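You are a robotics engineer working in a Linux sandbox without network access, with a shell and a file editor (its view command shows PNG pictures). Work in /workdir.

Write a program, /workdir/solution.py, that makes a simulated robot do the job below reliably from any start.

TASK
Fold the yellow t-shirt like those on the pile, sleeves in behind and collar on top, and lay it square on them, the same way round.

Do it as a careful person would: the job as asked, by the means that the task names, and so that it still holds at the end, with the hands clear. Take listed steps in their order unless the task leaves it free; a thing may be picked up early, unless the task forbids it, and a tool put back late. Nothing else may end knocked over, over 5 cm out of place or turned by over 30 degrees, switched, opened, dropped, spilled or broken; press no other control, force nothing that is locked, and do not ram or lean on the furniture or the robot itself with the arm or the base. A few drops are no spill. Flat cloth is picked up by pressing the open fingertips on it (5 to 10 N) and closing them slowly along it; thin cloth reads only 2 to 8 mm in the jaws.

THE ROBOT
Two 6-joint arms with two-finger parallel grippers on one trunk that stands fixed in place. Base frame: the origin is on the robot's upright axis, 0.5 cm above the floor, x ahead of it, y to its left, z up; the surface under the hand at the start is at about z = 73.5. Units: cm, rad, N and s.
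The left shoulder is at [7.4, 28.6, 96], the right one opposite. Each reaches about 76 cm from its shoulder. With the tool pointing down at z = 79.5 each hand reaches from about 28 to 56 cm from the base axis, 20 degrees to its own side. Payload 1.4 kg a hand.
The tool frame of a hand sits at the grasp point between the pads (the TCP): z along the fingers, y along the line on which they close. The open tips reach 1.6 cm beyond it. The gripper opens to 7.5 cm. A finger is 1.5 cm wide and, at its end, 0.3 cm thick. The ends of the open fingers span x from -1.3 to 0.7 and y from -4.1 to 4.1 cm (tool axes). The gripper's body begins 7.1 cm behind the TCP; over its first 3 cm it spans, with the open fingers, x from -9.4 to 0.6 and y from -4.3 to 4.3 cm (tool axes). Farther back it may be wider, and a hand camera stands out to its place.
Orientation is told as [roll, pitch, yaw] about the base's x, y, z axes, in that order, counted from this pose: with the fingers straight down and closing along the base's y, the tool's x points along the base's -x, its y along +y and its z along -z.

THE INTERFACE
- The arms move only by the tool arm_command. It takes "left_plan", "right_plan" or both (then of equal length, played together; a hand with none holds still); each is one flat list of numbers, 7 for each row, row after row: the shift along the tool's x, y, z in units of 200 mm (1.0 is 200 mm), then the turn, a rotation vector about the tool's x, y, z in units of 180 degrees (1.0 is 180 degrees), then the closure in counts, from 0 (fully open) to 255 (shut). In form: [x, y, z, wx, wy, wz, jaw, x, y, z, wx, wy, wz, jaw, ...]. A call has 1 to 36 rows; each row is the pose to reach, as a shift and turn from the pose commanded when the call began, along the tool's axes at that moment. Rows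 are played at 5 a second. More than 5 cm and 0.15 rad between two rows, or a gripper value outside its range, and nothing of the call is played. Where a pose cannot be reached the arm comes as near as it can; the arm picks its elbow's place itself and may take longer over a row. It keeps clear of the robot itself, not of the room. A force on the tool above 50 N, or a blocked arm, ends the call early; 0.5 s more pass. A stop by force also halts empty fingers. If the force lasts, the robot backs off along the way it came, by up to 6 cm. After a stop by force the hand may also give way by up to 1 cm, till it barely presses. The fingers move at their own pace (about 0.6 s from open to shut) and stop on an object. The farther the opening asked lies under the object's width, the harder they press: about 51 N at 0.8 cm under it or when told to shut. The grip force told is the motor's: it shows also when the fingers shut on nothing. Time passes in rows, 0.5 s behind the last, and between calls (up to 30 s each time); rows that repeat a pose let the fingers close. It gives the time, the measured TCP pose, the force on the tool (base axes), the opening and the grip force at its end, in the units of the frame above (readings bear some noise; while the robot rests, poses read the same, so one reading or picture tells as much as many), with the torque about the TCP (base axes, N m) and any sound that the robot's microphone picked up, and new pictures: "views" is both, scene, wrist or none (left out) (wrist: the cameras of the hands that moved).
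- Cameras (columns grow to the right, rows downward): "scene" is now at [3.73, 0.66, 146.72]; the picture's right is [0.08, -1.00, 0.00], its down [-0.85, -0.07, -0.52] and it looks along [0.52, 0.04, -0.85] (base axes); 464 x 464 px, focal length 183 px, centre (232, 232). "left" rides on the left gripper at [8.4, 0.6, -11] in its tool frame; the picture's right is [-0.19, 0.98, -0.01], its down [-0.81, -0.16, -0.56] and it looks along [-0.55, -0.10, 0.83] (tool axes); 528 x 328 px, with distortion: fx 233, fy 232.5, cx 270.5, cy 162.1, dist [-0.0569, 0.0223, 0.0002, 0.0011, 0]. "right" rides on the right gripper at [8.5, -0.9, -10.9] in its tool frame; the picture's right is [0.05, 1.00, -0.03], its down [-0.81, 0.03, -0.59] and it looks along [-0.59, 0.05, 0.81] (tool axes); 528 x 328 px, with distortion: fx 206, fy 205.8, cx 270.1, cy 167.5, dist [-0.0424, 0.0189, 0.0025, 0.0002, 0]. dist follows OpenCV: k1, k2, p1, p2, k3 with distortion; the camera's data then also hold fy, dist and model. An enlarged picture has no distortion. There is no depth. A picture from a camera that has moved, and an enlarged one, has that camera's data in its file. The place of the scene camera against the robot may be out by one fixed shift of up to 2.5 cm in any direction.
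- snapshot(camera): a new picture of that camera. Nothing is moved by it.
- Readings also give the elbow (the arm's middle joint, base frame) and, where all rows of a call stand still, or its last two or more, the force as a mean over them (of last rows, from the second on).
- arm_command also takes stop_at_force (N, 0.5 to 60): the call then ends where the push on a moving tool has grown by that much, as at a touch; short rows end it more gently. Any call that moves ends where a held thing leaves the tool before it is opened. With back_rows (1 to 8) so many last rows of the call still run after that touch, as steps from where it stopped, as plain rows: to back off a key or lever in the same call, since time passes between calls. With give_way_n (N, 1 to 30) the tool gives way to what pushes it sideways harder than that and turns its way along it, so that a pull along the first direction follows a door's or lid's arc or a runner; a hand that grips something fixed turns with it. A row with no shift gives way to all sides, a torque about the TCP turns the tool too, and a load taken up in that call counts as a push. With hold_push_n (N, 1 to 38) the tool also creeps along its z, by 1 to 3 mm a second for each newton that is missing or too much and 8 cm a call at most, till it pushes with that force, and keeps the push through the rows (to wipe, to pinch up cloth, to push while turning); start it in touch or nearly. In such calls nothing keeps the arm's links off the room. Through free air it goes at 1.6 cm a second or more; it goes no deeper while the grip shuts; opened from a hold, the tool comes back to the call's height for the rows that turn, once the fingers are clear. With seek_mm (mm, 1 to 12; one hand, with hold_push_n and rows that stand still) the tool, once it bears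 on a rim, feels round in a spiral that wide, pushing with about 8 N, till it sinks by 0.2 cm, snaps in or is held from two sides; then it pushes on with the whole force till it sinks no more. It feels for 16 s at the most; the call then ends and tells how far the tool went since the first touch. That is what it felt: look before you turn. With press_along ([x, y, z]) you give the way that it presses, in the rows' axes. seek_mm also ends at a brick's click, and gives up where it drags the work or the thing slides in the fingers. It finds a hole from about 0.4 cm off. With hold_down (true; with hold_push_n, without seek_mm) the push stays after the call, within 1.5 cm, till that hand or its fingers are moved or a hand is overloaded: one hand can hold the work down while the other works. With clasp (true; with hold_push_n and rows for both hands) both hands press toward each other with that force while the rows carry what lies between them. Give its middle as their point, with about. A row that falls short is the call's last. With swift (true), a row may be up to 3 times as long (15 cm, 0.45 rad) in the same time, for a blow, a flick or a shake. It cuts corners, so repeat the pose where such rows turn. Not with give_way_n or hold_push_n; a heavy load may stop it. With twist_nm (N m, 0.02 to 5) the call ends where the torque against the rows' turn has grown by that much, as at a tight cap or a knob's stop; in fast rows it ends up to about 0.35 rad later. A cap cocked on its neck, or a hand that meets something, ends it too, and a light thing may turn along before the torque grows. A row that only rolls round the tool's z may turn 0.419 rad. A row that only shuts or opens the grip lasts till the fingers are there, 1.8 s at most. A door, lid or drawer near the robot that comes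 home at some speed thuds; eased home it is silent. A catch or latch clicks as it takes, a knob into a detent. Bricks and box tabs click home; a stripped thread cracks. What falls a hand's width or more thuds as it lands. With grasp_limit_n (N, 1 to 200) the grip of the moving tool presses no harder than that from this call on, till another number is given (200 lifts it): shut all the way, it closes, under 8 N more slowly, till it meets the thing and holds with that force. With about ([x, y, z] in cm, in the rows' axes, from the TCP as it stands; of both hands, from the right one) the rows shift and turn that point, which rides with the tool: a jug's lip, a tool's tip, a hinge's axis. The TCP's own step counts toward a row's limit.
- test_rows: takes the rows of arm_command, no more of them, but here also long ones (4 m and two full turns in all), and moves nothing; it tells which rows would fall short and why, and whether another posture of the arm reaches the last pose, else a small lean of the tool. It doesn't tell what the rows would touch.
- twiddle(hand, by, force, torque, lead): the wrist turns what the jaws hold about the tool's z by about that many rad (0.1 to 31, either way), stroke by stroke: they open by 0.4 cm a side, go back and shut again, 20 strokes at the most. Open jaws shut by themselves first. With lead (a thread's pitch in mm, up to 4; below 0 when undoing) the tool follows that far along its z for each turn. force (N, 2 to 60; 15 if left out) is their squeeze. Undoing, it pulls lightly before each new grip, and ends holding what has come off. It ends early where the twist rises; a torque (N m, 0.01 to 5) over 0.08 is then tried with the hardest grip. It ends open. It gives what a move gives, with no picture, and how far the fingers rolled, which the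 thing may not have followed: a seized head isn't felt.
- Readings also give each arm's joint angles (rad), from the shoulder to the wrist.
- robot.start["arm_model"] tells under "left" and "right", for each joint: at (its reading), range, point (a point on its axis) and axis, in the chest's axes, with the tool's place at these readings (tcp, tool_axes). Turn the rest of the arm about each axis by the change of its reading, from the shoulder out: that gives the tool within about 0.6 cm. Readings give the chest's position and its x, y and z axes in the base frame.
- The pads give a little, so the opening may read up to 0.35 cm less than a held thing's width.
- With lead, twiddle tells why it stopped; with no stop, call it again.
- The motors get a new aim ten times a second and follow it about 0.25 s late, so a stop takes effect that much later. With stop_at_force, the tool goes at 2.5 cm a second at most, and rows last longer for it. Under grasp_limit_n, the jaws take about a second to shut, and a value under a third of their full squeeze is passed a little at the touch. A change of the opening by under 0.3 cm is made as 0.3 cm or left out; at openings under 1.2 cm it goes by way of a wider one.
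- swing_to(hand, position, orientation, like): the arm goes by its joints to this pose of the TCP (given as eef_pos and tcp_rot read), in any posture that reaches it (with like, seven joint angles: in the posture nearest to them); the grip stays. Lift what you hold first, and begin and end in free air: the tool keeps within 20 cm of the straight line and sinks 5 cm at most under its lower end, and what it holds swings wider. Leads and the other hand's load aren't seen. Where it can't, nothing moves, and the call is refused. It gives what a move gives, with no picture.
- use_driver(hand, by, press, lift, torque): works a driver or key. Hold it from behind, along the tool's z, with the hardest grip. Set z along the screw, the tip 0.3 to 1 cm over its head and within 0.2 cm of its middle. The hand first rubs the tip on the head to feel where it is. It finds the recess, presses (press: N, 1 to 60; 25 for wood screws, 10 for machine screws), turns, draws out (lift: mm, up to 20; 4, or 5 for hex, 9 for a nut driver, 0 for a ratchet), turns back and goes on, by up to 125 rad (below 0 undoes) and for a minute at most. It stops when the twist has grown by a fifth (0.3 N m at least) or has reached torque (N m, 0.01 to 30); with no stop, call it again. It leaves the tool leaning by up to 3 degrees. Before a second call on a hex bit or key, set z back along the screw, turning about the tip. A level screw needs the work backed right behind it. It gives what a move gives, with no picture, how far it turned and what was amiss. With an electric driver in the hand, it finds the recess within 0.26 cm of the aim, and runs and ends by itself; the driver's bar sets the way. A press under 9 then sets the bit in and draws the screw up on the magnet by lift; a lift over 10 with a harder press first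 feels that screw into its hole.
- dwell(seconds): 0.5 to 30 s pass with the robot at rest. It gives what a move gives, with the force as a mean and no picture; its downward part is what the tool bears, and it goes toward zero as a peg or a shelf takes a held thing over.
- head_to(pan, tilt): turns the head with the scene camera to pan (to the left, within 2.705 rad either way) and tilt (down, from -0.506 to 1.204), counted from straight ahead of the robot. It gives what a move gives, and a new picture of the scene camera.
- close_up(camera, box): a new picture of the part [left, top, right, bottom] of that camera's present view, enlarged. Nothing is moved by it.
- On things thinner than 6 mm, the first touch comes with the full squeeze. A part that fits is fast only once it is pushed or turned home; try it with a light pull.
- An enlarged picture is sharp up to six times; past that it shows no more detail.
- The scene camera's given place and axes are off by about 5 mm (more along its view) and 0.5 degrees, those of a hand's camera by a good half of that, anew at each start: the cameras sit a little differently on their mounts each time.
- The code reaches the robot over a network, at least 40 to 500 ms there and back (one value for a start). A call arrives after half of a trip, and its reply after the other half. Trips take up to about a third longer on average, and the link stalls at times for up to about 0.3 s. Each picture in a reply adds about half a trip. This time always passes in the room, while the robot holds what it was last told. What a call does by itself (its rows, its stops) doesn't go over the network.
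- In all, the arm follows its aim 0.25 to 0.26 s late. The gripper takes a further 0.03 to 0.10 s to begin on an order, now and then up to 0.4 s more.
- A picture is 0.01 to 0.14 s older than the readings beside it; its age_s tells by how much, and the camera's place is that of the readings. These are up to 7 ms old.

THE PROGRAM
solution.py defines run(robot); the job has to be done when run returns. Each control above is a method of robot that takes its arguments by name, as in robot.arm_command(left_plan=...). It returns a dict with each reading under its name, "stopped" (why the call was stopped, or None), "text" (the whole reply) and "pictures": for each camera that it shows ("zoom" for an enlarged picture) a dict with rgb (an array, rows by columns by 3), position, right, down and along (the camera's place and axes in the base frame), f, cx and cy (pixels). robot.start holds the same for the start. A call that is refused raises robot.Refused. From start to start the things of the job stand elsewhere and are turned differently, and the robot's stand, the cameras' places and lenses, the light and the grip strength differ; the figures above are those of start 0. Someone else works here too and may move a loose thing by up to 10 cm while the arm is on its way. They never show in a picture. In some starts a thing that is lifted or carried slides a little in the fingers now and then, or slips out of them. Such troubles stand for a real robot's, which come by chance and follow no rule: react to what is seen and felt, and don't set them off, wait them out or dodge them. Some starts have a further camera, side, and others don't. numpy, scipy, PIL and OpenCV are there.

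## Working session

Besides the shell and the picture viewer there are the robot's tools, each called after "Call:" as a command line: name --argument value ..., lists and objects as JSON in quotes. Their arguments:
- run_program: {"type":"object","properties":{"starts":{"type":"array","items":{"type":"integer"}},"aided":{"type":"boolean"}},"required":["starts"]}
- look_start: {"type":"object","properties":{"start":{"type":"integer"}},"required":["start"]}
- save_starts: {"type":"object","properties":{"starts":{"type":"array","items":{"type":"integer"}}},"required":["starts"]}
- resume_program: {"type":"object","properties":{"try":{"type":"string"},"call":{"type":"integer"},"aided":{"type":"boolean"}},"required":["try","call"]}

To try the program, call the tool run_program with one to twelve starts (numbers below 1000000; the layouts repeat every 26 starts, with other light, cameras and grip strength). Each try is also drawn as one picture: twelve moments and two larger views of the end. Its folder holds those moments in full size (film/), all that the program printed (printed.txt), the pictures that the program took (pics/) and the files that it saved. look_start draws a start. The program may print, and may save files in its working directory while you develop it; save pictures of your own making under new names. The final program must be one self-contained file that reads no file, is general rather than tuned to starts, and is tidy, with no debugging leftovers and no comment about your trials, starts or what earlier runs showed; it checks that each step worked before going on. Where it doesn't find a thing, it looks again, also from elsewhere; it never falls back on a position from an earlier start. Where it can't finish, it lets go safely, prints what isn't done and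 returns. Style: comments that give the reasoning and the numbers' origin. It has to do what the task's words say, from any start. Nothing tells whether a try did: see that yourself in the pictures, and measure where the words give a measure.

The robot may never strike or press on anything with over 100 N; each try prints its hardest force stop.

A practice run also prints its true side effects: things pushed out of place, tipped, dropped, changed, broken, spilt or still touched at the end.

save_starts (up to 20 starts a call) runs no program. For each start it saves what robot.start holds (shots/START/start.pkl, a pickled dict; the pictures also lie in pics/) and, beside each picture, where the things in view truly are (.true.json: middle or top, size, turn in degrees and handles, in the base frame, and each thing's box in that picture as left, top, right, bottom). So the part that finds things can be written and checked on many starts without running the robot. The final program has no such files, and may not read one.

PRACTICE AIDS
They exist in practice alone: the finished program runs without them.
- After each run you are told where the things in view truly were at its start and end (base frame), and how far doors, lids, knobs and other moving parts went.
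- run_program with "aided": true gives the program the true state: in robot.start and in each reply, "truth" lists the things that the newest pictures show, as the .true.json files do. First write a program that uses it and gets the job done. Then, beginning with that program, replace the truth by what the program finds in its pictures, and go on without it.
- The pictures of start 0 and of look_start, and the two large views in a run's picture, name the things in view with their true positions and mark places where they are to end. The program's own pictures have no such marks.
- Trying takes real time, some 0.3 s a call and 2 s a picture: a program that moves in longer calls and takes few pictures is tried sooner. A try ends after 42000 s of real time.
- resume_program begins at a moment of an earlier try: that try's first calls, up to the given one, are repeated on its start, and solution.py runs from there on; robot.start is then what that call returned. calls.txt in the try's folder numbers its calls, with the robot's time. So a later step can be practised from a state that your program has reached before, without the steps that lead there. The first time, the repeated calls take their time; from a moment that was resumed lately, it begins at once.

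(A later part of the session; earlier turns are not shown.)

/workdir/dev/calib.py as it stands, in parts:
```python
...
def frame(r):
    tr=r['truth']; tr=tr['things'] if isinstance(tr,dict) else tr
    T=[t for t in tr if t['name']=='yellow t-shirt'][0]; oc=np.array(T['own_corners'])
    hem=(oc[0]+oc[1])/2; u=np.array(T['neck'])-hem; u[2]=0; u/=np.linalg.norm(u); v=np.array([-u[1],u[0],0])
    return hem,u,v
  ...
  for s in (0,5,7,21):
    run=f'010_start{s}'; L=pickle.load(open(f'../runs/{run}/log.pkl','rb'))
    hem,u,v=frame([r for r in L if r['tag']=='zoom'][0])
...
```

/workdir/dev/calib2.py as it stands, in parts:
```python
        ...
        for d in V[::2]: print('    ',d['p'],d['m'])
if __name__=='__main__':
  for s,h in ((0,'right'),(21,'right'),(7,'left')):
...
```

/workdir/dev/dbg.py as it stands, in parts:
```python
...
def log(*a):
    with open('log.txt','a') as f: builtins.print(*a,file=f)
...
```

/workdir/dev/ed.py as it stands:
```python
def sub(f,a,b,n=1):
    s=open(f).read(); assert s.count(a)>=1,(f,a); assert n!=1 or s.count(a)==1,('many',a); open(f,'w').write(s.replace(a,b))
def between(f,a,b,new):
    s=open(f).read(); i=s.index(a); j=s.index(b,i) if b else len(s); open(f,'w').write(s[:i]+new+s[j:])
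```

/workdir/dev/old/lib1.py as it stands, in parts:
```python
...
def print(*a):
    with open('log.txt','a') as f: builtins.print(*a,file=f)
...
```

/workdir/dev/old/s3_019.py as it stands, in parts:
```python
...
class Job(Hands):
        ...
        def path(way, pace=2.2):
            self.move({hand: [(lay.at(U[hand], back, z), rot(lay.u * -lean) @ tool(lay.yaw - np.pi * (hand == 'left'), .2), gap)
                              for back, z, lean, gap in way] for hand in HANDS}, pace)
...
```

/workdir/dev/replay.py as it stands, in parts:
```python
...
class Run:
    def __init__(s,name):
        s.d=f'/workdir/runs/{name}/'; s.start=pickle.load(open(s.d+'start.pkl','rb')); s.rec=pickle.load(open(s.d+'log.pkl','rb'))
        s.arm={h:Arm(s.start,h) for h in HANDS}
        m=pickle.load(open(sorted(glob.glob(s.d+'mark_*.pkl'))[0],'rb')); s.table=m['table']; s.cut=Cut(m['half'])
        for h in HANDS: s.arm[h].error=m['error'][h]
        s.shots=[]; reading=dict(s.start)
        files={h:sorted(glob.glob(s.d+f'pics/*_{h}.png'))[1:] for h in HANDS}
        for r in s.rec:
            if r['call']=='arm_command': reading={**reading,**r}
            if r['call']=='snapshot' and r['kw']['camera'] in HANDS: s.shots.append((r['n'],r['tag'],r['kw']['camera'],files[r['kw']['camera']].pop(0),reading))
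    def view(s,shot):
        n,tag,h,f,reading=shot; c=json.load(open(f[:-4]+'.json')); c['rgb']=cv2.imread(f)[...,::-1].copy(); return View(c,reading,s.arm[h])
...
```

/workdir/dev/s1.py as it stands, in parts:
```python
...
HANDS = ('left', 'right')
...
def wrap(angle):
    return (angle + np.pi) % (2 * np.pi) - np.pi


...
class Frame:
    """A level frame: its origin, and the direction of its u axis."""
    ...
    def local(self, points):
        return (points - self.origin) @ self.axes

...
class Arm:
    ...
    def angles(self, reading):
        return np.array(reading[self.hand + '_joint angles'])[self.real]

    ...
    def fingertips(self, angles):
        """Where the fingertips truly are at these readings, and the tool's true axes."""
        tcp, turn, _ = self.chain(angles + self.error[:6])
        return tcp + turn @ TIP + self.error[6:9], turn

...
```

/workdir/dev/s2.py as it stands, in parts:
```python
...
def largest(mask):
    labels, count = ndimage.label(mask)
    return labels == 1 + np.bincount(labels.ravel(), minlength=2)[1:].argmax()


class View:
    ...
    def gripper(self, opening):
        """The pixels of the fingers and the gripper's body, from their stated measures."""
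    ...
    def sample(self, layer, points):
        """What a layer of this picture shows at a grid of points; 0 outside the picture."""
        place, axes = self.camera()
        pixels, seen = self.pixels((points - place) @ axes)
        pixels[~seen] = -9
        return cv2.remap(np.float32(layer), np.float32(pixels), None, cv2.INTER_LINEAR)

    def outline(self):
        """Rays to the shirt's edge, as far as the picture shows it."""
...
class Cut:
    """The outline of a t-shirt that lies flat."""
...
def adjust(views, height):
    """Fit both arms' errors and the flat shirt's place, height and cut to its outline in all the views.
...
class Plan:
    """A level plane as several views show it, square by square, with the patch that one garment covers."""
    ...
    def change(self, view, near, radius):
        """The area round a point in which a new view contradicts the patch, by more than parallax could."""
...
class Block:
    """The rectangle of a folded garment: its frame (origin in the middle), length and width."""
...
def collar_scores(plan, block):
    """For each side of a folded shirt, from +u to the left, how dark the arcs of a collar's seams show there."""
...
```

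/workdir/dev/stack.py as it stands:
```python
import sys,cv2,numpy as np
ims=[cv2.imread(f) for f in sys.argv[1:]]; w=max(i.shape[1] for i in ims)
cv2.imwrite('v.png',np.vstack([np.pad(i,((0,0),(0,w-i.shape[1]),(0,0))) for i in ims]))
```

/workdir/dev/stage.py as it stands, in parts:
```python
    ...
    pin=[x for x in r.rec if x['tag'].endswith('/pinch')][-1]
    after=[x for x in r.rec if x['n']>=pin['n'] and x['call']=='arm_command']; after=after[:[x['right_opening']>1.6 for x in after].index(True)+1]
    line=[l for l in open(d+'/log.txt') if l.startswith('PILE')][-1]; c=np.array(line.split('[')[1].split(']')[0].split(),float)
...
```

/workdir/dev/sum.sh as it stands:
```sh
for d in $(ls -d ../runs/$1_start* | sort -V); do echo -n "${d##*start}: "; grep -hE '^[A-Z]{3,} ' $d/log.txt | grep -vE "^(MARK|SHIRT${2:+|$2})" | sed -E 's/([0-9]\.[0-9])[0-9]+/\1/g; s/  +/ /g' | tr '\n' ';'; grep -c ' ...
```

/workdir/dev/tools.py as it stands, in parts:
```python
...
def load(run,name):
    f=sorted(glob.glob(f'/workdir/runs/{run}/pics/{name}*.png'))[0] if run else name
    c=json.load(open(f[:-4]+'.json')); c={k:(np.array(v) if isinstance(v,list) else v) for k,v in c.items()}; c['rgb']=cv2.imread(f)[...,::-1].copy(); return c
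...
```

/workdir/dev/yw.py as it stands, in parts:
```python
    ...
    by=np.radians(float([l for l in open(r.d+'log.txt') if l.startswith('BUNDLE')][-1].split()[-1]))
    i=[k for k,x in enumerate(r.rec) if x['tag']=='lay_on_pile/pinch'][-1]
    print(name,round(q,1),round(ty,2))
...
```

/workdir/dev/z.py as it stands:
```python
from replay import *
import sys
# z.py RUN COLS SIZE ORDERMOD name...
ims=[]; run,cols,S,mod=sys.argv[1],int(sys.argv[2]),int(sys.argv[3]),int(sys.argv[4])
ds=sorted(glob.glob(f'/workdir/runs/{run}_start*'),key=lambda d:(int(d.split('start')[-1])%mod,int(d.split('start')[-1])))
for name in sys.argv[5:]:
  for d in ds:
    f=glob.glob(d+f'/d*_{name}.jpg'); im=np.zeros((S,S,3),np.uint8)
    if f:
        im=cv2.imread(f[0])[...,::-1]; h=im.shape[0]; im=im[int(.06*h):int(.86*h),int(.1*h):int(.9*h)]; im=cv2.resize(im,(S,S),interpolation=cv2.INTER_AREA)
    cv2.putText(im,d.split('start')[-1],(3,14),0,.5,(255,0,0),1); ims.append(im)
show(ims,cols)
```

Call:
run_program --starts '[147,173,199,124,150,176,108,114,116,117,118,122]'

```text
start 147: the program ran to its end; ended at 321 s after 188 calls; force stops 0; side effects: none; picture: runs/037_start147/film.png
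truly, at the start (base frame, cm): yellow t-shirt middle [45.7, -3.7, 74.6], its own corners (two of the hem, then the upper outer ends) [[23.0, 7.7, 74.5], [28.1, -22.0, 74.6], [59.5, -24.6, 74.6], [51.8, 20.7, 74.6]], the middle of its top edge [63.5, -0.6, 74.5], 100% lying open; plastic cup middle [46.8, 42.7, 80.4], turned 31.0 degrees; folded teal t-shirt middle [43.3, -49.8, 77.3]; folded pink t-shirt middle [43.4, -49.0, 75.3]
truly, at the end (base frame, cm): yellow t-shirt middle [42.3, -49.1, 78.7], its own corners (two of the hem, then the upper outer ends) [[53.9, -53.8, 78.6], [45.6, -57.6, 78.8], [44.7, -47.1, 78.6], [39.1, -53.7, 78.8]], the middle of its top edge [47.3, -58.2, 78.7], 28% lying open; plastic cup middle [46.8, 42.7, 80.4], turned 31.0 degrees; folded teal t-shirt middle [43.1, -49.8, 76.8]; folded pink t-shirt middle [43.4, -49.0, 75.2]
The shirt lies on the pile: its size is off by 0.8 cm, its edges by up to 0.5 cm, and cloth sticks out by up to 0.9 cm.

start 173: the program ran to its end; ended at 349 s after 190 calls; force stops 0; side effects: none; picture: runs/037_start173/film.png
truly, at the start (base frame, cm): yellow t-shirt middle [45.7, -3.7, 74.6], its own corners (two of the hem, then the upper outer ends) [[23.0, 7.7, 74.5], [28.1, -22.0, 74.6], [59.5, -24.6, 74.6], [51.8, 20.7, 74.6]], the middle of its top edge [63.5, -0.6, 74.5], 100% lying open; folded teal t-shirt middle [43.3, -49.8, 77.3]; folded pink t-shirt middle [43.4, -49.0, 75.3]; table bell middle [36.2, 42.1, 79.2], turned 90.0 degrees; canning jar middle [54.7, 41.6, 80.6], turned -132.0 degrees
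truly, at the end (base frame, cm): yellow t-shirt middle [41.9, -50.4, 78.7], its own corners (two of the hem, then the upper outer ends) [[52.0, -56.6, 78.5], [41.9, -60.0, 78.4], [44.9, -47.3, 78.2], [39.1, -55.3, 78.9]], the middle of its top edge [46.6, -59.9, 78.1], 28% lying open; table bell middle [36.2, 42.1, 79.2], turned 90.0 degrees; folded teal t-shirt middle [43.0, -49.9, 76.8]; canning jar middle [54.7, 41.6, 80.6], turned -132.0 degrees; folded pink t-shirt middle [43.3, -49.0, 75.2]; descaler canister middle [72.0, 40.0, 80.3], turned 119.0 degrees
The shirt lies on the pile: its size is off by 0.8 cm, its edges by up to 1.3 cm, and cloth sticks out by up to 0.6 cm.

start 199: the program ran to its end; ended at 365 s after 191 calls; force stops 0; side effects: none; picture: runs/037_start199/film.png
truly, at the start (base frame, cm): yellow t-shirt middle [45.7, -3.7, 74.6], its own corners (two of the hem, then the upper outer ends) [[23.0, 7.7, 74.5], [28.1, -22.0, 74.6], [59.5, -24.6, 74.6], [51.8, 20.7, 74.6]], the middle of its top edge [63.5, -0.6, 74.5], 100% lying open; folded teal t-shirt middle [43.3, -49.8, 77.3]; folded pink t-shirt middle [43.4, -49.0, 75.3]; table bell middle [36.2, 42.1, 79.2], turned 90.0 degrees
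truly, at the end (base frame, cm): yellow t-shirt middle [42.5, -50.1, 78.6], its own corners (two of the hem, then the upper outer ends) [[53.1, -54.1, 78.6], [44.0, -59.4, 78.2], [46.5, -48.1, 78.3], [39.8, -55.3, 79.4]], the middle of its top edge [48.4, -59.0, 78.0], 28% lying open; table bell middle [36.2, 42.1, 79.2], turned 90.0 degrees; folded teal t-shirt middle [43.1, -49.8, 76.8]; canning jar middle [54.7, 41.6, 80.6], turned -132.0 degrees; folded pink t-shirt middle [43.3, -49.0, 75.1]; descaler canister middle [72.0, 40.0, 80.3], turned 119.0 degrees
The shirt lies on the pile: its size is off by 1.0 cm, its edges by up to 1.5 cm, and cloth sticks out by up to 0.7 cm.

start 124: the program ran to its end; ended at 381 s after 190 calls; force stops 0; side effects: none; picture: runs/037_start124/film.png
truly, at the start (base frame, cm): yellow t-shirt middle [49.4, 0.7, 73.4], its own corners (two of the hem, then the upper outer ends) [[24.8, 7.1, 73.3], [36.0, -20.8, 73.4], [67.3, -16.9, 73.5], [50.3, 25.9, 73.5]], the middle of its top edge [66.2, 7.4, 73.3], 100% lying open; folded teal t-shirt middle [40.8, -45.6, 76.1]; folded pink t-shirt middle [41.0, -44.8, 74.1]; table bell middle [39.1, 45.2, 78.1], turned -110.0 degrees
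truly, at the end (base frame, cm): yellow t-shirt middle [40.5, -45.5, 77.3], its own corners (two of the hem, then the upper outer ends) [[50.3, -49.6, 77.0], [44.0, -53.2, 77.4], [44.1, -44.1, 76.8], [38.6, -51.1, 78.1]], the middle of its top edge [46.0, -54.4, 76.8], 28% lying open; table bell middle [39.1, 45.2, 78.1], turned -110.0 degrees; folded teal t-shirt middle [40.7, -45.6, 75.5]; folded pink t-shirt middle [40.9, -44.8, 73.9]
The shirt lies on the pile: its size is off by 1.2 cm, its edges by up to 1.3 cm, and cloth sticks out by up to 1.0 cm.

start 150: the program ran to its end; ended at 346 s after 191 calls; force stops 0; side effects: none; picture: runs/037_start150/film.png
truly, at the start (base frame, cm): yellow t-shirt middle [49.4, 0.7, 73.4], its own corners (two of the hem, then the upper outer ends) [[24.8, 7.1, 73.3], [36.0, -20.8, 73.4], [67.3, -16.9, 73.5], [50.3, 25.9, 73.5]], the middle of its top edge [66.2, 7.4, 73.3], 100% lying open; folded teal t-shirt middle [40.8, -45.6, 76.1]; folded pink t-shirt middle [41.0, -44.8, 74.1]
truly, at the end (base frame, cm): yellow t-shirt middle [41.6, -45.6, 77.2], its own corners (two of the hem, then the upper outer ends) [[51.8, -48.6, 76.5], [42.9, -54.4, 76.6], [44.6, -44.9, 76.7], [39.8, -50.6, 78.2]], the middle of its top edge [47.0, -54.6, 75.5], 29% lying open; table bell middle [39.1, 45.2, 78.1], turned -110.0 degrees; folded teal t-shirt middle [40.7, -45.5, 75.4]; folded pink t-shirt middle [40.9, -44.8, 73.9]
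The shirt lies on the pile: its size is off by 0.6 cm, its edges by up to 1.4 cm, and cloth sticks out by up to 1.2 cm.

start 176: the program ran to its end; ended at 316 s after 190 calls; force stops 0; side effects: none; picture: runs/037_start176/film.png
truly, at the start (base frame, cm): yellow t-shirt middle [49.4, 0.7, 73.4], its own corners (two of the hem, then the upper outer ends) [[24.8, 7.1, 73.3], [36.0, -20.8, 73.4], [67.3, -16.9, 73.5], [50.3, 25.9, 73.5]], the middle of its top edge [66.2, 7.4, 73.3], 100% lying open; table bell middle [39.1, 45.2, 78.1], turned -110.0 degrees; folded teal t-shirt middle [40.8, -45.6, 76.1]; folded pink t-shirt middle [41.0, -44.8, 74.1]
truly, at the end (base frame, cm): yellow t-shirt middle [40.0, -44.9, 77.3], its own corners (two of the hem, then the upper outer ends) [[50.4, -50.0, 77.9], [43.2, -54.0, 77.8], [42.4, -43.7, 76.6], [37.8, -49.7, 77.5]], the middle of its top edge [45.4, -53.4, 77.8], 29% lying open; table bell middle [39.1, 45.2, 78.1], turned -110.0 degrees; folded teal t-shirt middle [40.6, -45.6, 75.6]; folded pink t-shirt middle [40.9, -44.8, 74.0]
The shirt lies on the pile: its size is off by 1.0 cm, its edges by up to 0.7 cm, and cloth sticks out by up to 0.8 cm.

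start 108: the program ran to its end; ended at 327 s after 191 calls; force stops 0; side effects: none; picture: runs/037_start108/film.png
truly, at the start (base frame, cm): yellow t-shirt middle [48.4, 12.2, 74.0], its own corners (two of the hem, then the upper outer ends) [[27.3, 26.4, 74.0], [28.6, -3.7, 74.0], [59.5, -10.3, 74.1], [57.5, 35.7, 74.1]], the middle of its top edge [66.4, 13.0, 73.9], 100% lying open; folded teal t-shirt middle [40.4, -29.0, 76.7]; folded pink t-shirt middle [39.5, -29.1, 74.7]; descaler canister middle [40.7, 55.7, 79.8], turned -74.0 degrees
truly, at the end (base frame, cm): yellow t-shirt middle [39.7, -30.0, 77.8], its own corners (two of the hem, then the upper outer ends) [[44.1, -19.5, 78.5], [49.4, -27.1, 77.9], [36.2, -28.7, 77.2], [44.8, -31.5, 78.1]], the middle of its top edge [47.6, -23.3, 77.9], 29% lying open; folded teal t-shirt middle [40.3, -29.2, 76.1]; folded pink t-shirt middle [39.5, -29.1, 74.5]; descaler canister middle [40.7, 55.7, 79.8], turned -74.0 degrees
The shirt lies on the pile: its size is off by 0.9 cm, its edges by up to 0.6 cm, and cloth sticks out by up to 1.0 cm.

start 114: the program ran to its end; ended at 323 s after 190 calls; force stops 0; side effects: none; picture: runs/037_start114/film.png
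truly, at the start (base frame, cm): yellow t-shirt middle [49.2, 3.4, 74.9], its own corners (two of the hem, then the upper outer ends) [[31.0, 21.2, 74.9], [26.7, -8.6, 75.0], [55.9, -20.8, 75.0], [62.4, 24.7, 75.0]], the middle of its top edge [67.0, 0.8, 74.9], 100% lying open; folded teal t-shirt middle [38.3, -39.3, 77.6]; folded pink t-shirt middle [37.7, -38.7, 75.7]; tin pail middle [45.6, 50.3, 82.2], turned 139.0 degrees
truly, at the end (base frame, cm): yellow t-shirt middle [36.7, -39.9, 78.8], its own corners (two of the hem, then the upper outer ends) [[46.8, -36.0, 79.1], [46.0, -44.5, 79.0], [36.0, -35.3, 78.5], [39.6, -45.6, 79.3]], the middle of its top edge [47.0, -41.0, 78.9], 27% lying open; folded teal t-shirt middle [38.2, -39.5, 77.1]; folded pink t-shirt middle [37.7, -38.8, 75.5]; tin pail middle [45.6, 50.3, 82.2], turned 139.0 degrees
The shirt lies on the pile: its size is off by 1.1 cm, its edges by up to 0.8 cm, and cloth sticks out by up to 1.1 cm.

start 116: the program ran to its end; ended at 361 s after 190 calls; force stops 0; side effects: none; picture: runs/037_start116/film.png
truly, at the start (base frame, cm): yellow t-shirt middle [44.1, -6.3, 74.3], its own corners (two of the hem, then the upper outer ends) [[26.1, 11.7, 74.2], [21.6, -18.1, 74.3], [50.6, -30.6, 74.3], [57.6, 15.0, 74.3]], the middle of its top edge [61.9, -9.0, 74.2], 100% lying open; folded teal t-shirt middle [33.4, -44.9, 76.9]; folded pink t-shirt middle [32.7, -45.3, 75.0]; descaler canister middle [47.1, 37.6, 80.0], turned 19.0 degrees
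truly, at the end (base frame, cm): yellow t-shirt middle [33.1, -46.4, 78.1], its own corners (two of the hem, then the upper outer ends) [[34.3, -35.0, 78.9], [39.6, -39.5, 78.6], [28.8, -45.4, 77.6], [38.5, -46.5, 78.3]], the middle of its top edge [39.0, -38.2, 78.9], 27% lying open; descaler canister middle [47.1, 37.6, 80.0], turned 19.0 degrees; folded teal t-shirt middle [33.4, -45.0, 76.3]; folded pink t-shirt middle [32.6, -45.3, 74.8]
The shirt lies on the pile: its size is off by 0.2 cm, its edges by up to 0.3 cm, and cloth sticks out by up to 0.9 cm.

start 117: the program ran to its end; ended at 152 s after 81 calls; force stops 0; side effects: none; picture: runs/037_start117/film.png
truly, at the start (base frame, cm): yellow t-shirt middle [41.5, -0.6, 74.1], its own corners (two of the hem, then the upper outer ends) [[19.2, 11.6, 74.0], [23.2, -18.2, 74.1], [54.5, -22.1, 74.1], [48.5, 23.5, 74.1]], the middle of its top edge [59.4, 1.8, 74.0], 100% lying open; folded teal t-shirt middle [34.8, -40.2, 76.7]; folded pink t-shirt middle [34.0, -39.8, 74.8]; round canister middle [42.8, 47.6, 78.8], turned 161.0 degrees; plastic cup middle [66.1, -44.7, 79.9], turned 177.0 degrees
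truly, at the end (base frame, cm): yellow t-shirt middle [41.5, -0.6, 74.1], its own corners (two of the hem, then the upper outer ends) [[19.2, 11.6, 74.0], [23.2, -18.2, 74.1], [54.5, -22.1, 74.1], [48.5, 23.5, 74.1]], the middle of its top edge [59.4, 1.8, 74.0], 100% lying open; folded teal t-shirt middle [34.8, -40.2, 76.7]; folded pink t-shirt middle [34.0, -39.8, 74.8]; round canister middle [42.8, 47.6, 78.8], turned 161.0 degrees; plastic cup middle [66.1, -44.7, 79.9], turned 177.0 degrees
Not done: find pile, turn over, fold second side, crease sides, fold in half, crease fold, lay on pile, smooth, check result (the pile and its collar are not to be made out).

start 118: the program ran to its end; ended at 401 s after 190 calls; force stops 0; side effects: none; picture: runs/037_start118/film.png
truly, at the start (base frame, cm): yellow t-shirt middle [43.0, -7.6, 74.1], its own corners (two of the hem, then the upper outer ends) [[23.9, 9.1, 74.0], [21.4, -20.9, 74.1], [51.2, -31.3, 74.1], [55.0, 14.5, 74.1]], the middle of its top edge [61.0, -9.1, 74.0], 100% lying open; folded teal t-shirt middle [31.4, -48.7, 76.7]; folded pink t-shirt middle [30.6, -48.5, 74.8]; detergent jug middle [43.7, 39.9, 85.8], turned 159.0 degrees
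truly, at the end (base frame, cm): yellow t-shirt middle [31.9, -48.8, 77.8], its own corners (two of the hem, then the upper outer ends) [[38.2, -41.2, 78.5], [41.1, -50.6, 77.3], [31.7, -46.3, 77.1], [36.7, -50.3, 78.1]], the middle of its top edge [40.9, -43.9, 76.4], 28% lying open; detergent jug middle [43.7, 39.9, 85.8], turned 159.0 degrees; folded teal t-shirt middle [31.3, -48.7, 76.1]; folded pink t-shirt middle [30.5, -48.5, 74.6]; table bell middle [64.2, -51.3, 78.7], turned 75.0 degrees
The shirt lies on the pile: its size is off by 1.8 cm, its edges by up to 2.4 cm, and cloth sticks out by up to 0.8 cm.

start 122: the program ran to its end; ended at 361 s after 190 calls; force stops 0; side effects: none; picture: runs/037_start122/film.png
truly, at the start (base frame, cm): yellow t-shirt middle [38.3, -1.4, 75.1], its own corners (two of the hem, then the upper outer ends) [[17.1, 12.5, 75.1], [18.7, -17.6, 75.2], [49.7, -23.8, 75.2], [47.1, 22.1, 75.2]], the middle of its top edge [56.3, -0.4, 75.1], 100% lying open; folded teal t-shirt middle [29.7, -44.9, 77.8]; folded pink t-shirt middle [29.1, -45.5, 75.9]
truly, at the end (base frame, cm): yellow t-shirt middle [29.6, -46.9, 78.9], its own corners (two of the hem, then the upper outer ends) [[24.4, -36.0, 79.4], [35.9, -38.0, 79.4], [26.2, -46.5, 78.3], [34.2, -44.5, 79.5]], the middle of its top edge [31.1, -37.2, 79.0], 28% lying open; folded teal t-shirt middle [29.6, -44.9, 77.2]; folded pink t-shirt middle [29.0, -45.5, 75.7]; fabric dye box middle [65.0, 41.7, 79.9], turned 21.0 degrees
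The shirt lies on the pile: its size is off by 0.6 cm, its edges by up to 1.0 cm, and cloth sticks out by up to 0.7 cm.
```

```bash
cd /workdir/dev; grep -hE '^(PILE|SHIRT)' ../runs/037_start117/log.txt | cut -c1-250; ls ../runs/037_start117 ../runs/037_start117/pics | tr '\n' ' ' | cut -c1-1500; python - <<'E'
import cv2,glob,numpy as np
f=sorted(glob.glob('/workdir/runs/037_start117/pics/*_right.png'))[10:15]
ims=[cv2.resize(cv2.imread(x),(422,262)) for x in f]
d=sorted(glob.glob('/workdir/runs/037_start117/d*_pile.jpg'))
z=np.zeros((262,422,3),np.uint8)
if d: z[:,:262]=cv2.resize(cv2.imread(d[0]),(262,262))
ims.append(z)
cv2.imwrite('/workdir/dev/v.png',np.vstack([np.hstack(ims[:3]),np.hstack(ims[3:])]))
E
```

```text
SHIRT [21.7 -3.1 73.5] 7.472308050800501 38.912918394471774 [0.4 0.3 0.4 0.4 0.5 0.4 0.3 0.5 0.4 0.5 0.3 0.4 0.5 0.5 0.3 0.3 0.4 0.4] [array([-0.1,  0.8, -0.2,  1.1,  0.8, -3.6]), array([ 0.2,  0.7,  0.1, -4. ,  0.5,  4. ])]
../runs/037_start117: calls.txt film film.png log.pkl log.txt pics printed.txt solution.py start.pkl  ../runs/037_start117/pics: 000_left.json 000_left.png 000_right.json 000_right.png 000_scene.json 000_scene.png 003_left.json 003_left.png 006_left.json 006_left.png 008_left.json 008_left.png 011_left.json 011_left.png 014_left.json 014_left.png 016_left.json 016_left.png 018_left.json 018_left.png 021_left.json 021_left.png 023_left.json 023_left.png 027_right.json 027_right.png 029_right.json 029_right.png 032_right.json 032_right.png 034_right.json 034_right.png 037_right.json 037_right.png 040_right.json 040_right.png 042_right.json 042_right.png 045_right.json 045_right.png 047_right.json 047_right.png 051_right.json 051_right.png 054_right.json 054_right.png 056_right.json 056_right.png 059_right.json 059_right.png 061_right.json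 061_right.png 064_right.json 064_right.png 066_right.json 066_right.png 069_right.json 069_right.png 071_right.json 071_right.png 074_right.json 074_right.png 077_right.json 077_right.png 079_right.json 079_right.png 082_right.json 082_right.png 084_right.json 084_right.png 087_right.json 087_right.png 089_right.json 089_right.png 092_right.json 092_right.png 095_right.json 095_right.png 097_right.json 097_right.png 100_right.json 100_right.png 
```

View /workdir/dev/v.png

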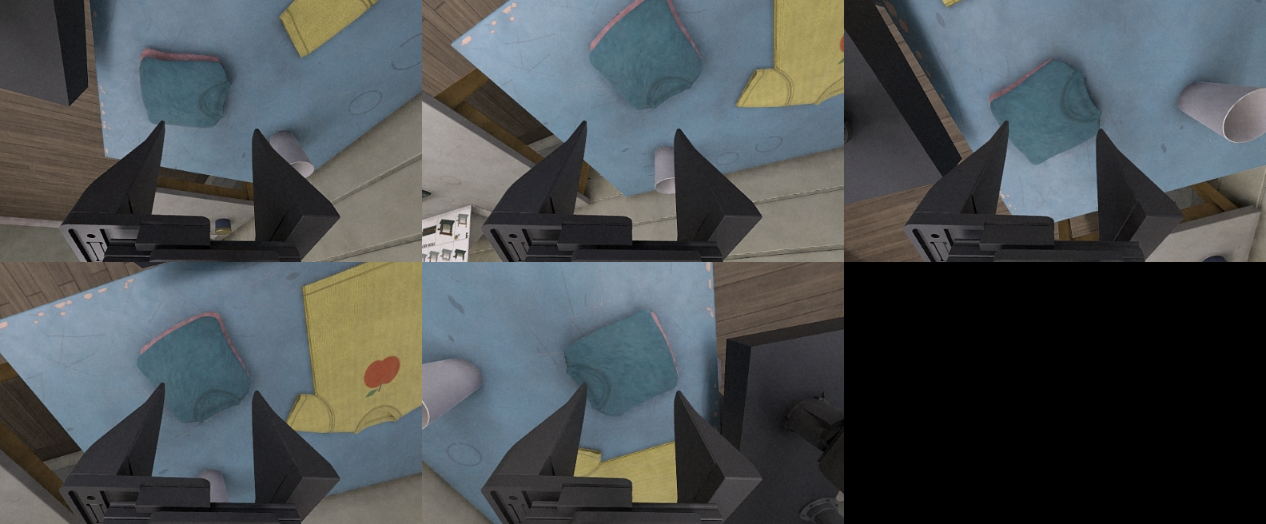

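```bash
cd /workdir/dev && cat > pc.py <<'E'
# colours of pile and table in all starts with pile views
from replay import *
import replay
class Run2(Run):
    def __init__(s,name):
        d=f'/workdir/runs/{name}/'
        if not glob.glob(d+'mark_*.pkl'):
            pickle.dump({'table':73.5,'half':Cut.HALF,'error':{h:np.zeros(15) for h in HANDS}},open(d+'mark_zz.pkl','wb'))
            Run.__init__(s,name); views=[v for v in (s.view(x) for x in s.shots[:18]) if len(v.outline())>30]; e,sh,cut,m=adjust(views,73.5)
            pickle.dump({'table':sh.origin[2]-.3,'half':cut.half,'error':dict(zip(HANDS,e))},open(d+'mark_zz.pkl','wb'))
        Run.__init__(s,name)
def runs():
    seen={}
    for d in sorted(glob.glob('/workdir/runs/0[2-9]*_start*')):
        if os.path.exists(d+'/log.pkl') and 'SHIRT' in open(d+'/log.txt').read(): seen[int(d.split('start')[-1].split('_')[0])]=d.split('/')[-1]
    return [seen[k] for k in sorted(seen)]
if __name__=='__main__':
  out=[]
  for name in runs():
    try: r=Run2(name)
    except Exception as e: print(name,repr(e)); continue
    l=[l for l in open(r.d+'log.txt') if l.startswith('PILE')]
    c=np.array(l[0].split('[')[1].split(']')[0].split(),float) if l else np.r_[36,-40,r.table+3]
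    v=r.view(r.shots[21]); a=np.linspace(0,6.28,60)[:,None]
    F=[]
    for rad,z in ((np.linspace(1,6,8),0),(np.linspace(15,18,8),-3)):
        P=c+np.dstack([rad*np.cos(a),rad*np.sin(a),0*a*rad+z]); ok=v.sample(v.clear&~v.shirt,P)>.99
        L=np.log(v.sample(v.rgb,P)+4)[ok]; F.append(np.median(np.c_[L[:,0]-L[:,1],L[:,1]-L[:,2],L[:,1]],0))
    g=np.log(v.rgb[v.gripper(7.5)]+4.); g=np.median(np.c_[g[:,0]-g[:,1],g[:,1]-g[:,2],g[:,1]],0)
    out.append(np.r_[int(name.split('start')[-1].split('_')[0]),F[1]-g,F[0]-F[1]])
  out=np.array(out); np.save('pc.npy',out); d=out[:,5]-out[:,4]
  print(len(out)); print('start, table(red,yellow,shade), pile-table(red,yellow,shade)'); print(out[np.argsort(d)][:10]); print(out.min(0),out.max(0),sep='\n')
E
python pc.py
```

```text
67
start, table(red,yellow,shade), pile-table(red,yellow,shade)
[[117.    -0.16  -0.05   0.94  -0.16   0.01  -0.27]
 [ 28.    -0.19  -0.06   0.7   -0.18   0.04   0.01]
 [124.    -0.17  -0.04   0.77  -0.2    0.03  -0.08]
 [ 65.    -0.16  -0.07   0.6   -0.25  -0.01   0.1 ]
 [118.    -0.14  -0.05   0.6   -0.22   0.03  -0.04]
 [121.    -0.16  -0.1    0.85  -0.21   0.06  -0.18]
 [  2.    -0.18  -0.11   0.66  -0.25   0.05  -0.27]
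 [  7.    -0.14  -0.07   0.81  -0.28   0.03  -0.21]
 [ 26.    -0.12  -0.1    0.76  -0.26   0.05  -0.05]
 [ 11.    -0.14  -0.08   0.86  -0.28   0.03  -0.3 ]]
[ 0.   -0.19 -0.2   0.47 -0.44 -0.01 -0.32]
[199.    -0.03  -0.01   0.97  -0.16   0.27   0.12]
```

```bash
cd /workdir/dev && cat > pv.py <<'E'
from pc import *
ims=[]
R={int(n.split('start')[-1]):n for n in runs()}
for s in (117,28,124):
    r=Run2(R[s])
    for k in (18,20,21,22):
        v=r.view(r.shots[k]); L=np.log(cv2.GaussianBlur(v.rgb.astype(np.float32),(0,0),1.2)+4); g=2*L[...,1]-L[...,0]-L[...,2]
        red=L[...,0]-L[...,1]; red-=np.median(red[v.gripper(7.5)]); t=np.percentile(g[(red<-.03)&~v.shirt],40)
        ims.append(cv2.resize(cv2.applyColorMap(np.uint8(np.clip((g-t+.1)/.4*255,0,255)),cv2.COLORMAP_TURBO),(330,205)))
cv2.imwrite('v.png',np.vstack([np.hstack(ims[i:i+4]) for i in range(0,len(ims),4)]))
E
python pv.py
```

```text
(no output)
```

View /workdir/dev/v.png

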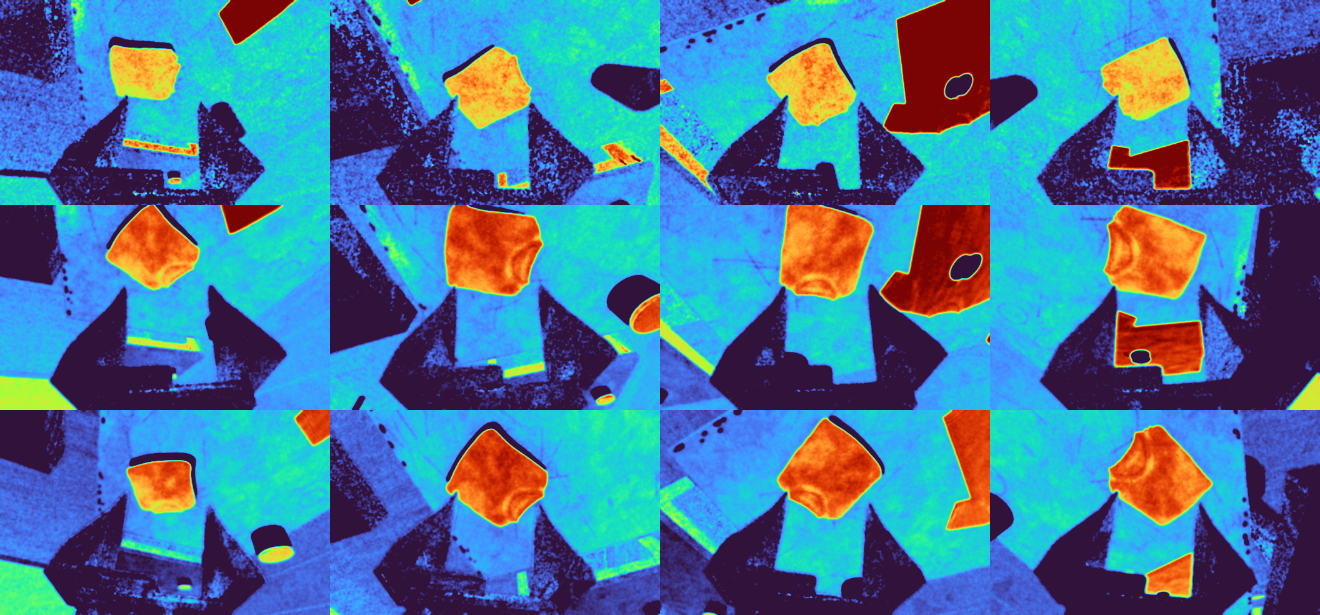

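```bash
cd /workdir/dev && python - <<'E'
import numpy as np
o=np.load('pc.npy'); np.set_printoptions(precision=2,suppress=True)
print('pile yellow',np.sort(o[:,2]+o[:,5])[[0,1,-3,-2,-1]],'pile red',np.sort(o[:,1]+o[:,4])[[0,1,-3,-2,-1]],'table red',np.sort(o[:,1])[[0,-5,-4,-3,-2,-1]],'table yellow',np.sort(o[:,2])[[0,-3,-2,-1]],'table r+y',np.sort(o[:,2]+o[:,1])[[0,-3,-2,-1]],'dred',np.sort(o[:,4])[-5:])
E
cat > pe.py <<'E'
from pc import *
from multiprocessing import Pool
import sys
def one(name):
    r=Run2(name); l=[l for l in open(r.d+'log.txt') if l.startswith('PILE')]
    c=np.array(l[0].split('[')[1].split(']')[0].split(),float) if l else np.r_[34,-40,r.table+3]
    rough=Plan([r.view(s) for s in r.shots[18:20]],np.r_[40,-40,r.table+3],35,'pile',.4)
    plan=Plan([r.view(s) for s in r.shots[20:23]],c,22,'pile')
    if plan.area<150: return [int(name.split('start')[-1]),rough.area]+[np.nan]*8
    b=min((Block(plan,a) for a in(0,.8)),key=lambda b:np.ptp(b.points[:,:2],axis=0).prod()); sc=collar_scores(plan,b); P=Block(plan,wrap(b.frame.yaw+sc.argmax()*np.pi/2))
    ch=[s for s in r.shots if s[1].endswith('check_unmoved/look')]; chg=np.nan
    if len(ch)>20 and ch[-1][2]=='right':
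        v=r.view(ch[-1]); a=r.arm['right']; chg=plan.change(v,a.fingertips(v.angles)[0],30)
    return [int(name.split('start')[-1]),rough.area,np.linalg.norm((rough.inside.mean(0)-c)[:2]),*(P.frame.origin-c)[:2],P.length,P.width,P.frame.yaw,sc.max()/np.sort(sc)[-2],chg]
with Pool(2) as p: o=np.array(p.map(one,runs()))
np.save(sys.argv[1],o); print('start rough_area rough_off dx dy L W yaw ratio change'); print(np.nanmin(o,0),np.nanmean(o,0),np.nanmax(o,0),np.nanstd(o,0),o[o[:,0]==117],np.sort(o[:,8])[:5],sep='\n')
E
export OMP_NUM_THREADS=1; python pe.py old.npy; python - <<'E'
from ed import *
between('s2.py','''        green, cool = yellow - red''','''        self.shade''','''        # Most of what is cool in colour is the table.  The pile's teal top is both greener and less red than that,
        # by 0.15 to 0.45, while the table itself varies by 0.05.
        cool = (red + yellow < -.06) & self.clear
        teal = np.minimum(*(x - np.percentile(x[cool], 40) for x in (yellow - red, -red))) if cool.any() else 0 * red
        core = largest(ndimage.binary_opening((teal > .08) & self.clear, iterations=2))
        self.pile = teal > (max(np.median(teal[core]) / 2, .07) if core.any() else 1.)
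''')
E
python pe.py new.npy; python - <<'E'
import numpy as np
np.set_printoptions(precision=2,suppress=True)
d=np.load('new.npy')-np.load('old.npy'); print(np.nanmean(d,0),np.nanmax(np.abs(d),0),sep='\n')
E
```

```text
pile yellow [-0.09 -0.09  0.06  0.07  0.08] pile red [-0.58 -0.55 -0.35 -0.34 -0.32] table red [-0.19 -0.08 -0.08 -0.08 -0.07 -0.03] table yellow [-0.2  -0.05 -0.04 -0.01] table r+y [-0.37 -0.16 -0.16 -0.13] dred [-0.22 -0.21 -0.2  -0.18 -0.16]
start rough_area rough_off dx dy L W yaw ratio change
[  0.   147.87   0.07  -0.12  -0.14  17.66  16.09  -1.     2.18   0.  ]
[ 68.09 299.3    0.64   0.    -0.01  18.28  16.72   0.16   3.61   2.81]
[199.   334.33   4.52   0.1    0.1   18.81  17.14   1.57   5.45  10.17]
[47.79 27.65  0.65  0.04  0.05  0.24  0.22  0.81  0.73  2.18]
[[117.   205.49    nan    nan    nan    nan    nan    nan    nan    nan]]
[2.18 2.37 2.55 2.55 2.59]
start rough_area rough_off dx dy L W yaw ratio change
[  0.   144.94   0.04  -0.1   -0.82  17.61  16.    -1.     1.96   0.  ]
[ 68.09 295.66   0.62   0.01  -0.01  18.16  16.56   0.16   3.62   3.12]
[199.   324.58   5.12   1.03   0.1   18.61  16.89   1.57   5.01  11.07]
[47.79 24.24  0.72  0.13  0.11  0.23  0.17  0.8   0.76  2.48]
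[[117.   298.21   1.61   1.03  -0.82  18.21  16.52   0.28   3.23    nan]]
[1.96 2.25 2.38 2.42 2.49]
[ 0.   -3.64 -0.03 -0.01  0.01 -0.13 -0.16 -0.    0.02  0.31]
[ 0.   92.72  0.6   0.1   0.09  0.5   0.35  0.01  0.66  1.96]
```

```bash
cd /workdir/dev && export OMP_NUM_THREADS=1; python - <<'E'
from ed import *
sub('s2.py','max(np.median(teal[core]) / 2, .07)','max(.4 * np.median(teal[core]), .07)')
E
python pe.py new.npy; python - <<'E'
import numpy as np,glob
np.set_printoptions(precision=2,suppress=True)
n=np.load('new.npy'); d=n-np.load('old.npy'); print(np.nanmean(d,0)); print(n[np.argsort(-np.nan_to_num(n[:,9]))[:6]][:,[0,9]].T)
A=[]
for f in glob.glob('/workdir/runs/03[2-7]_start*/log.txt'):
    c=[float(l.split()[1]) for l in open(f) if l.startswith('  change')]
    if len(c)==12: A.append(c)
A=np.array(A); print(len(A),A.mean(0),A.max(0),sep='\n')
E
python fin.py 037 placed 26; cp v.png a.png; python z.py 037 6 216 26 placedz; python stack.py a.png v.png; ./sum.sh 037 'PILE|EDGES|WIDTH'
```

```text
start rough_area rough_off dx dy L W yaw ratio change
[  0.   146.99   0.07  -0.09  -0.81  17.67  16.17  -1.     2.18   0.  ]
[ 68.09 299.83   0.64   0.02  -0.01  18.26  16.69   0.16   3.58   3.05]
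[199.   328.86   4.53   1.04   0.12  18.75  17.03   1.57   4.99  10.48]
[47.79 24.69  0.66  0.13  0.11  0.22  0.17  0.8   0.68  2.37]
[[117.   298.69   1.61   1.04  -0.81  18.26  16.54   0.28   3.16    nan]]
[2.18 2.47 2.56 2.58 2.59]
[ 0.    0.53 -0.01  0.    0.01 -0.02 -0.03  0.   -0.03  0.24]
[[  0.    41.     6.    28.   104.    52.  ]
 [ 10.48   8.35   7.13   6.91   6.5    6.37]]
55
[0.01 0.   0.   0.   0.   0.   0.   0.01 0.01 0.02 0.03 2.42]
[0.2  0.   0.2  0.   0.   0.   0.04 0.52 0.25 0.61 1.35 8.91]
108 size +0.8 +1.1 off -0.0 -0.1 yaw  -1 stick 1.0 0.6 fill 0.86 over +0.8 +0.7 +1.5 +1.3
114 size +1.2 +0.1 off -0.3 -0.2 yaw  +3 stick 1.0 0.2 fill 0.91 over +1.3 +0.6 +1.7 +0.5
116 size +0.2 -0.1 off -0.1 -0.2 yaw  -5 stick 0.9 0.4 fill 0.89 over +0.6 +0.7 +1.2 +0.7
117 IndexError('list index out of range')
118 size +1.6 +0.3 off +1.5 +0.3 yaw  +1 stick 0.8 0.4 fill 0.87 over -0.4 +0.3 +3.0 +0.7
147 size +0.9 +0.4 off +0.1 +0.0 yaw  +2 stick 0.9 0.3 fill 0.90 over +0.5 +0.6 +1.7 +0.6
173 size +1.0 +0.4 off +1.0 -0.9 yaw  -1 stick 0.7 0.2 fill 0.88 over +0.1 +1.3 +2.2 -0.4
199 size +1.1 +0.1 off +1.0 -0.2 yaw  +6 stick 0.6 0.3 fill 0.90 over -0.6 +1.2 +2.4 +0.7
122 size +0.5 +0.6 off -0.8 -0.0 yaw  -3 stick 0.7 0.3 fill 0.91 over +1.1 +0.8 +0.5 +0.7
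124 size +1.1 +0.5 off +0.7 -0.0 yaw  +6 stick 1.0 0.3 fill 0.89 over -0.0 +0.5 +2.3 +1.1
150 size +0.6 +0.6 off +1.1 +0.7 yaw  +7 stick 1.1 0.5 fill 0.87 over -0.8 +0.5 +3.2 +1.7
176 size +0.9 +1.0 off -0.1 -0.2 yaw  +5 stick 0.8 0.2 fill 0.92 over +0.7 +1.3 +1.3 +0.8
108: BUNDLE 18.8 18.0 2.4;GRIP [-1.4 0.1 -0.1] 91 1.5 0.8;0
114: BUNDLE 18.9 16.9 1.6;GRIP [-1.4 -0.1 -0.2] 101 1.5 -0.0;0
116: BUNDLE 19.3 17.2 -2.5;GRIP [-1.5 -0.1 0.2] 101 1.5 1.1;0
117: 0
118: BUNDLE 18.7 17.2 5.1;GRIP [-1.6 -0.2 -0.2] 79 1.5 0.4;0
122: BUNDLE 19.0 17.7 0.7;GRIP [-1.5 -0.1 -0.3] 92 1.5 1.5;0
124: BUNDLE 18.4 17.2 3.0;GRIP [-1.1 -0.2 -0.2] 95 -1.5 -1.0;0
147: BUNDLE 18.7 17.1 7.1;GRIP [-0.2 -0.1 0.1] 105 -1.5 -0.9;0
150: BUNDLE 18.7 17.4 1.9;GRIP [-1. 0.1 0.1] 88 -1.5 -0.9;0
173: BUNDLE 18.2 17.1 2.4;GRIP [-1.2 0. -0.3] 87 1.5 -0.9;0
176: BUNDLE 18.8 18.1 3.6;GRIP [-0.7 0.1 -0.1] 101 -1.5 -1.0;0
199: BUNDLE 19.1 17.0 2.7;GRIP [-1.3 0.1 -0.3] 90 1.5 -0.9;0
```

View /workdir/dev/v.png

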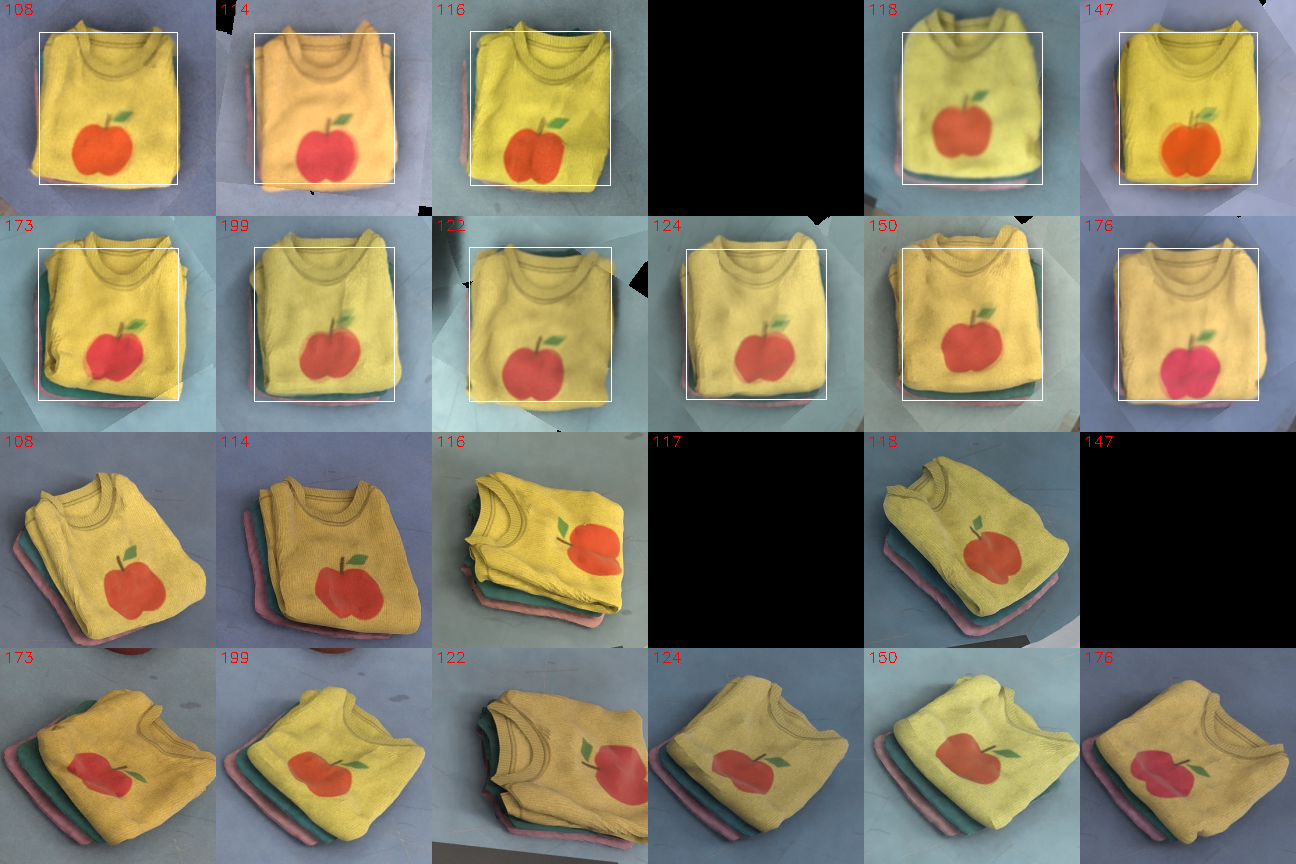

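```bash
cd /workdir/dev && for r in 035 036 037; do python fin.py $r placed 1 2>/dev/null | grep size | while read s rest; do g=$(grep -h GRIP ../runs/${r}_start$s/log.txt | tail -1); b=$(grep -h BUNDLE ../runs/${r}_start$s/log.txt | tail -1); echo "$r $s $rest $g $b"; done; done > tab.txt; cat > reg.py <<'E'
from replay import *
import re
A=np.array([[float(x) for x in re.findall(r'[-+]?\d+\.?\d*(?:e-?\d+)?',l)] for l in open('tab.txt')])
N='run s dl dw u v yaw su sv fill o0 o1 o2 o3 gx gy gz gap q py bl bw by'.split(); D=dict(zip(N,A.T))
X=[]
for a in A:
    r=Run('%03d_start%d'%tuple(a[:2])); i=[k for k,x in enumerate(r.rec) if x['tag']=='lay_on_pile/pinch'][-1]; c=[x for x in r.rec[i:i+9] if x['call']=='arm_command']; arm=r.arm['right']
    l=[l for l in open(r.d+'log.txt') if l.startswith('PILE')][-1]; F=Frame(np.array(l.split('[')[1].split(']')[0].split(),float),a[N.index('py')])
    X.append([100*c[2]['right_opening'],*F.local(arm.fingertips(arm.angles(c[3]))[0])])
D.update(zip(('gap2','eu','ev','ez'),np.array(X).T))
for k in 'dl dw u v yaw o0 o1 o2 o3 bl bw gap gap2 eu ev ez'.split(): print(k,round(D[k].mean(),2),round(D[k].std(),2),end=' | ')
for t in ('u','o2','o0','dl','v','yaw'):
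    print('\n',t,{k:round(float(np.corrcoef(D[t],D[k])[0,1]),2) for k in 'gx gy gz gap gap2 q py bl bw by eu ev ez'.split()})
for t,ks in (('u',['gap']),('u',['gap2']),('u',['gap','gx']),('u',['gap','gx','bl']),('u',['gap','gx','eu']),('u',['gap','gx','ez']),('v',['ev']),('v',['ev','gy'])):
    M=np.c_[np.array([D[k]-D[k].mean() for k in ks]).T,np.ones(len(A))]; c=np.linalg.lstsq(M,D[t],rcond=None)[0]; print(t,ks,c.round(3).tolist(),(D[t]-M@c).std().round(2))
print(D['gx'].mean(),D['gx'].std())
E
python reg.py
```

```text
dl 0.91 0.47 | dw 0.49 0.49 | u 0.06 0.82 | v -0.07 0.57 | yaw 1.03 4.39 | o0 0.71 0.76 | o1 0.65 0.67 | o2 1.53 0.96 | o3 0.71 0.74 | bl 18.84 0.37 | bw 17.36 0.52 | gap 93.06 10.71 | gap2 85.23 10.13 | eu -2.64 0.39 | ev -0.0 0.16 | ez 4.83 0.21 | 
 u {'gx': 0.44, 'gy': -0.18, 'gz': -0.32, 'gap': -0.73, 'gap2': -0.7, 'q': -0.11, 'py': -0.15, 'bl': -0.09, 'bw': 0.03, 'by': 0.15, 'eu': 0.13, 'ev': -0.01, 'ez': 0.03}

 o2 {'gx': 0.44, 'gy': -0.08, 'gz': -0.19, 'gap': -0.73, 'gap2': -0.7, 'q': -0.19, 'py': -0.17, 'bl': -0.01, 'bw': 0.05, 'by': 0.2, 'eu': 0.15, 'ev': -0.03, 'ez': 0.04}

 o0 {'gx': -0.48, 'gy': 0.08, 'gz': 0.3, 'gap': 0.62, 'gap2': 0.55, 'q': 0.12, 'py': 0.13, 'bl': 0.12, 'bw': -0.01, 'by': -0.03, 'eu': -0.01, 'ev': -0.05, 'ez': -0.12}

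 dl {'gx': 0.03, 'gy': -0.03, 'gz': -0.11, 'gap': -0.48, 'gap2': -0.52, 'q': 0.11, 'py': 0.01, 'bl': -0.01, 'bw': 0.1, 'by': 0.35, 'eu': 0.3, 'ev': -0.15, 'ez': -0.12}

 v {'gx': 0.12, 'gy': 0.05, 'gz': -0.06, 'gap': -0.47, 'gap2': -0.48, 'q': 0.28, 'py': 0.27, 'bl': 0.07, 'bw': 0.19, 'by': 0.1, 'eu': -0.02, 'ev': -0.11, 'ez': -0.12}

 yaw {'gx': 0.14, 'gy': 0.07, 'gz': 0.18, 'gap': 0.3, 'gap2': 0.38, 'q': -0.73, 'py': -0.59, 'bl': -0.14, 'bw': -0.3, 'by': 0.18, 'eu': 0.3, 'ev': 0.08, 'ez': -0.05}
u ['gap'] [-0.056, 0.063] 0.56
u ['gap2'] [-0.057, 0.063] 0.59
u ['gap', 'gx'] [-0.051, 0.436, 0.063] 0.53
u ['gap', 'gx', 'bl'] [-0.052, 0.409, -0.257, 0.063] 0.52
u ['gap', 'gx', 'eu'] [-0.05, 0.474, 0.374, 0.063] 0.51
u ['gap', 'gx', 'ez'] [-0.05, 0.473, -0.206, 0.063] 0.53
v ['ev'] [-0.398, -0.066] 0.57
v ['ev', 'gy'] [-0.381, 0.152, -0.066] 0.57
-1.3685714285714288 0.45904959493745867
```

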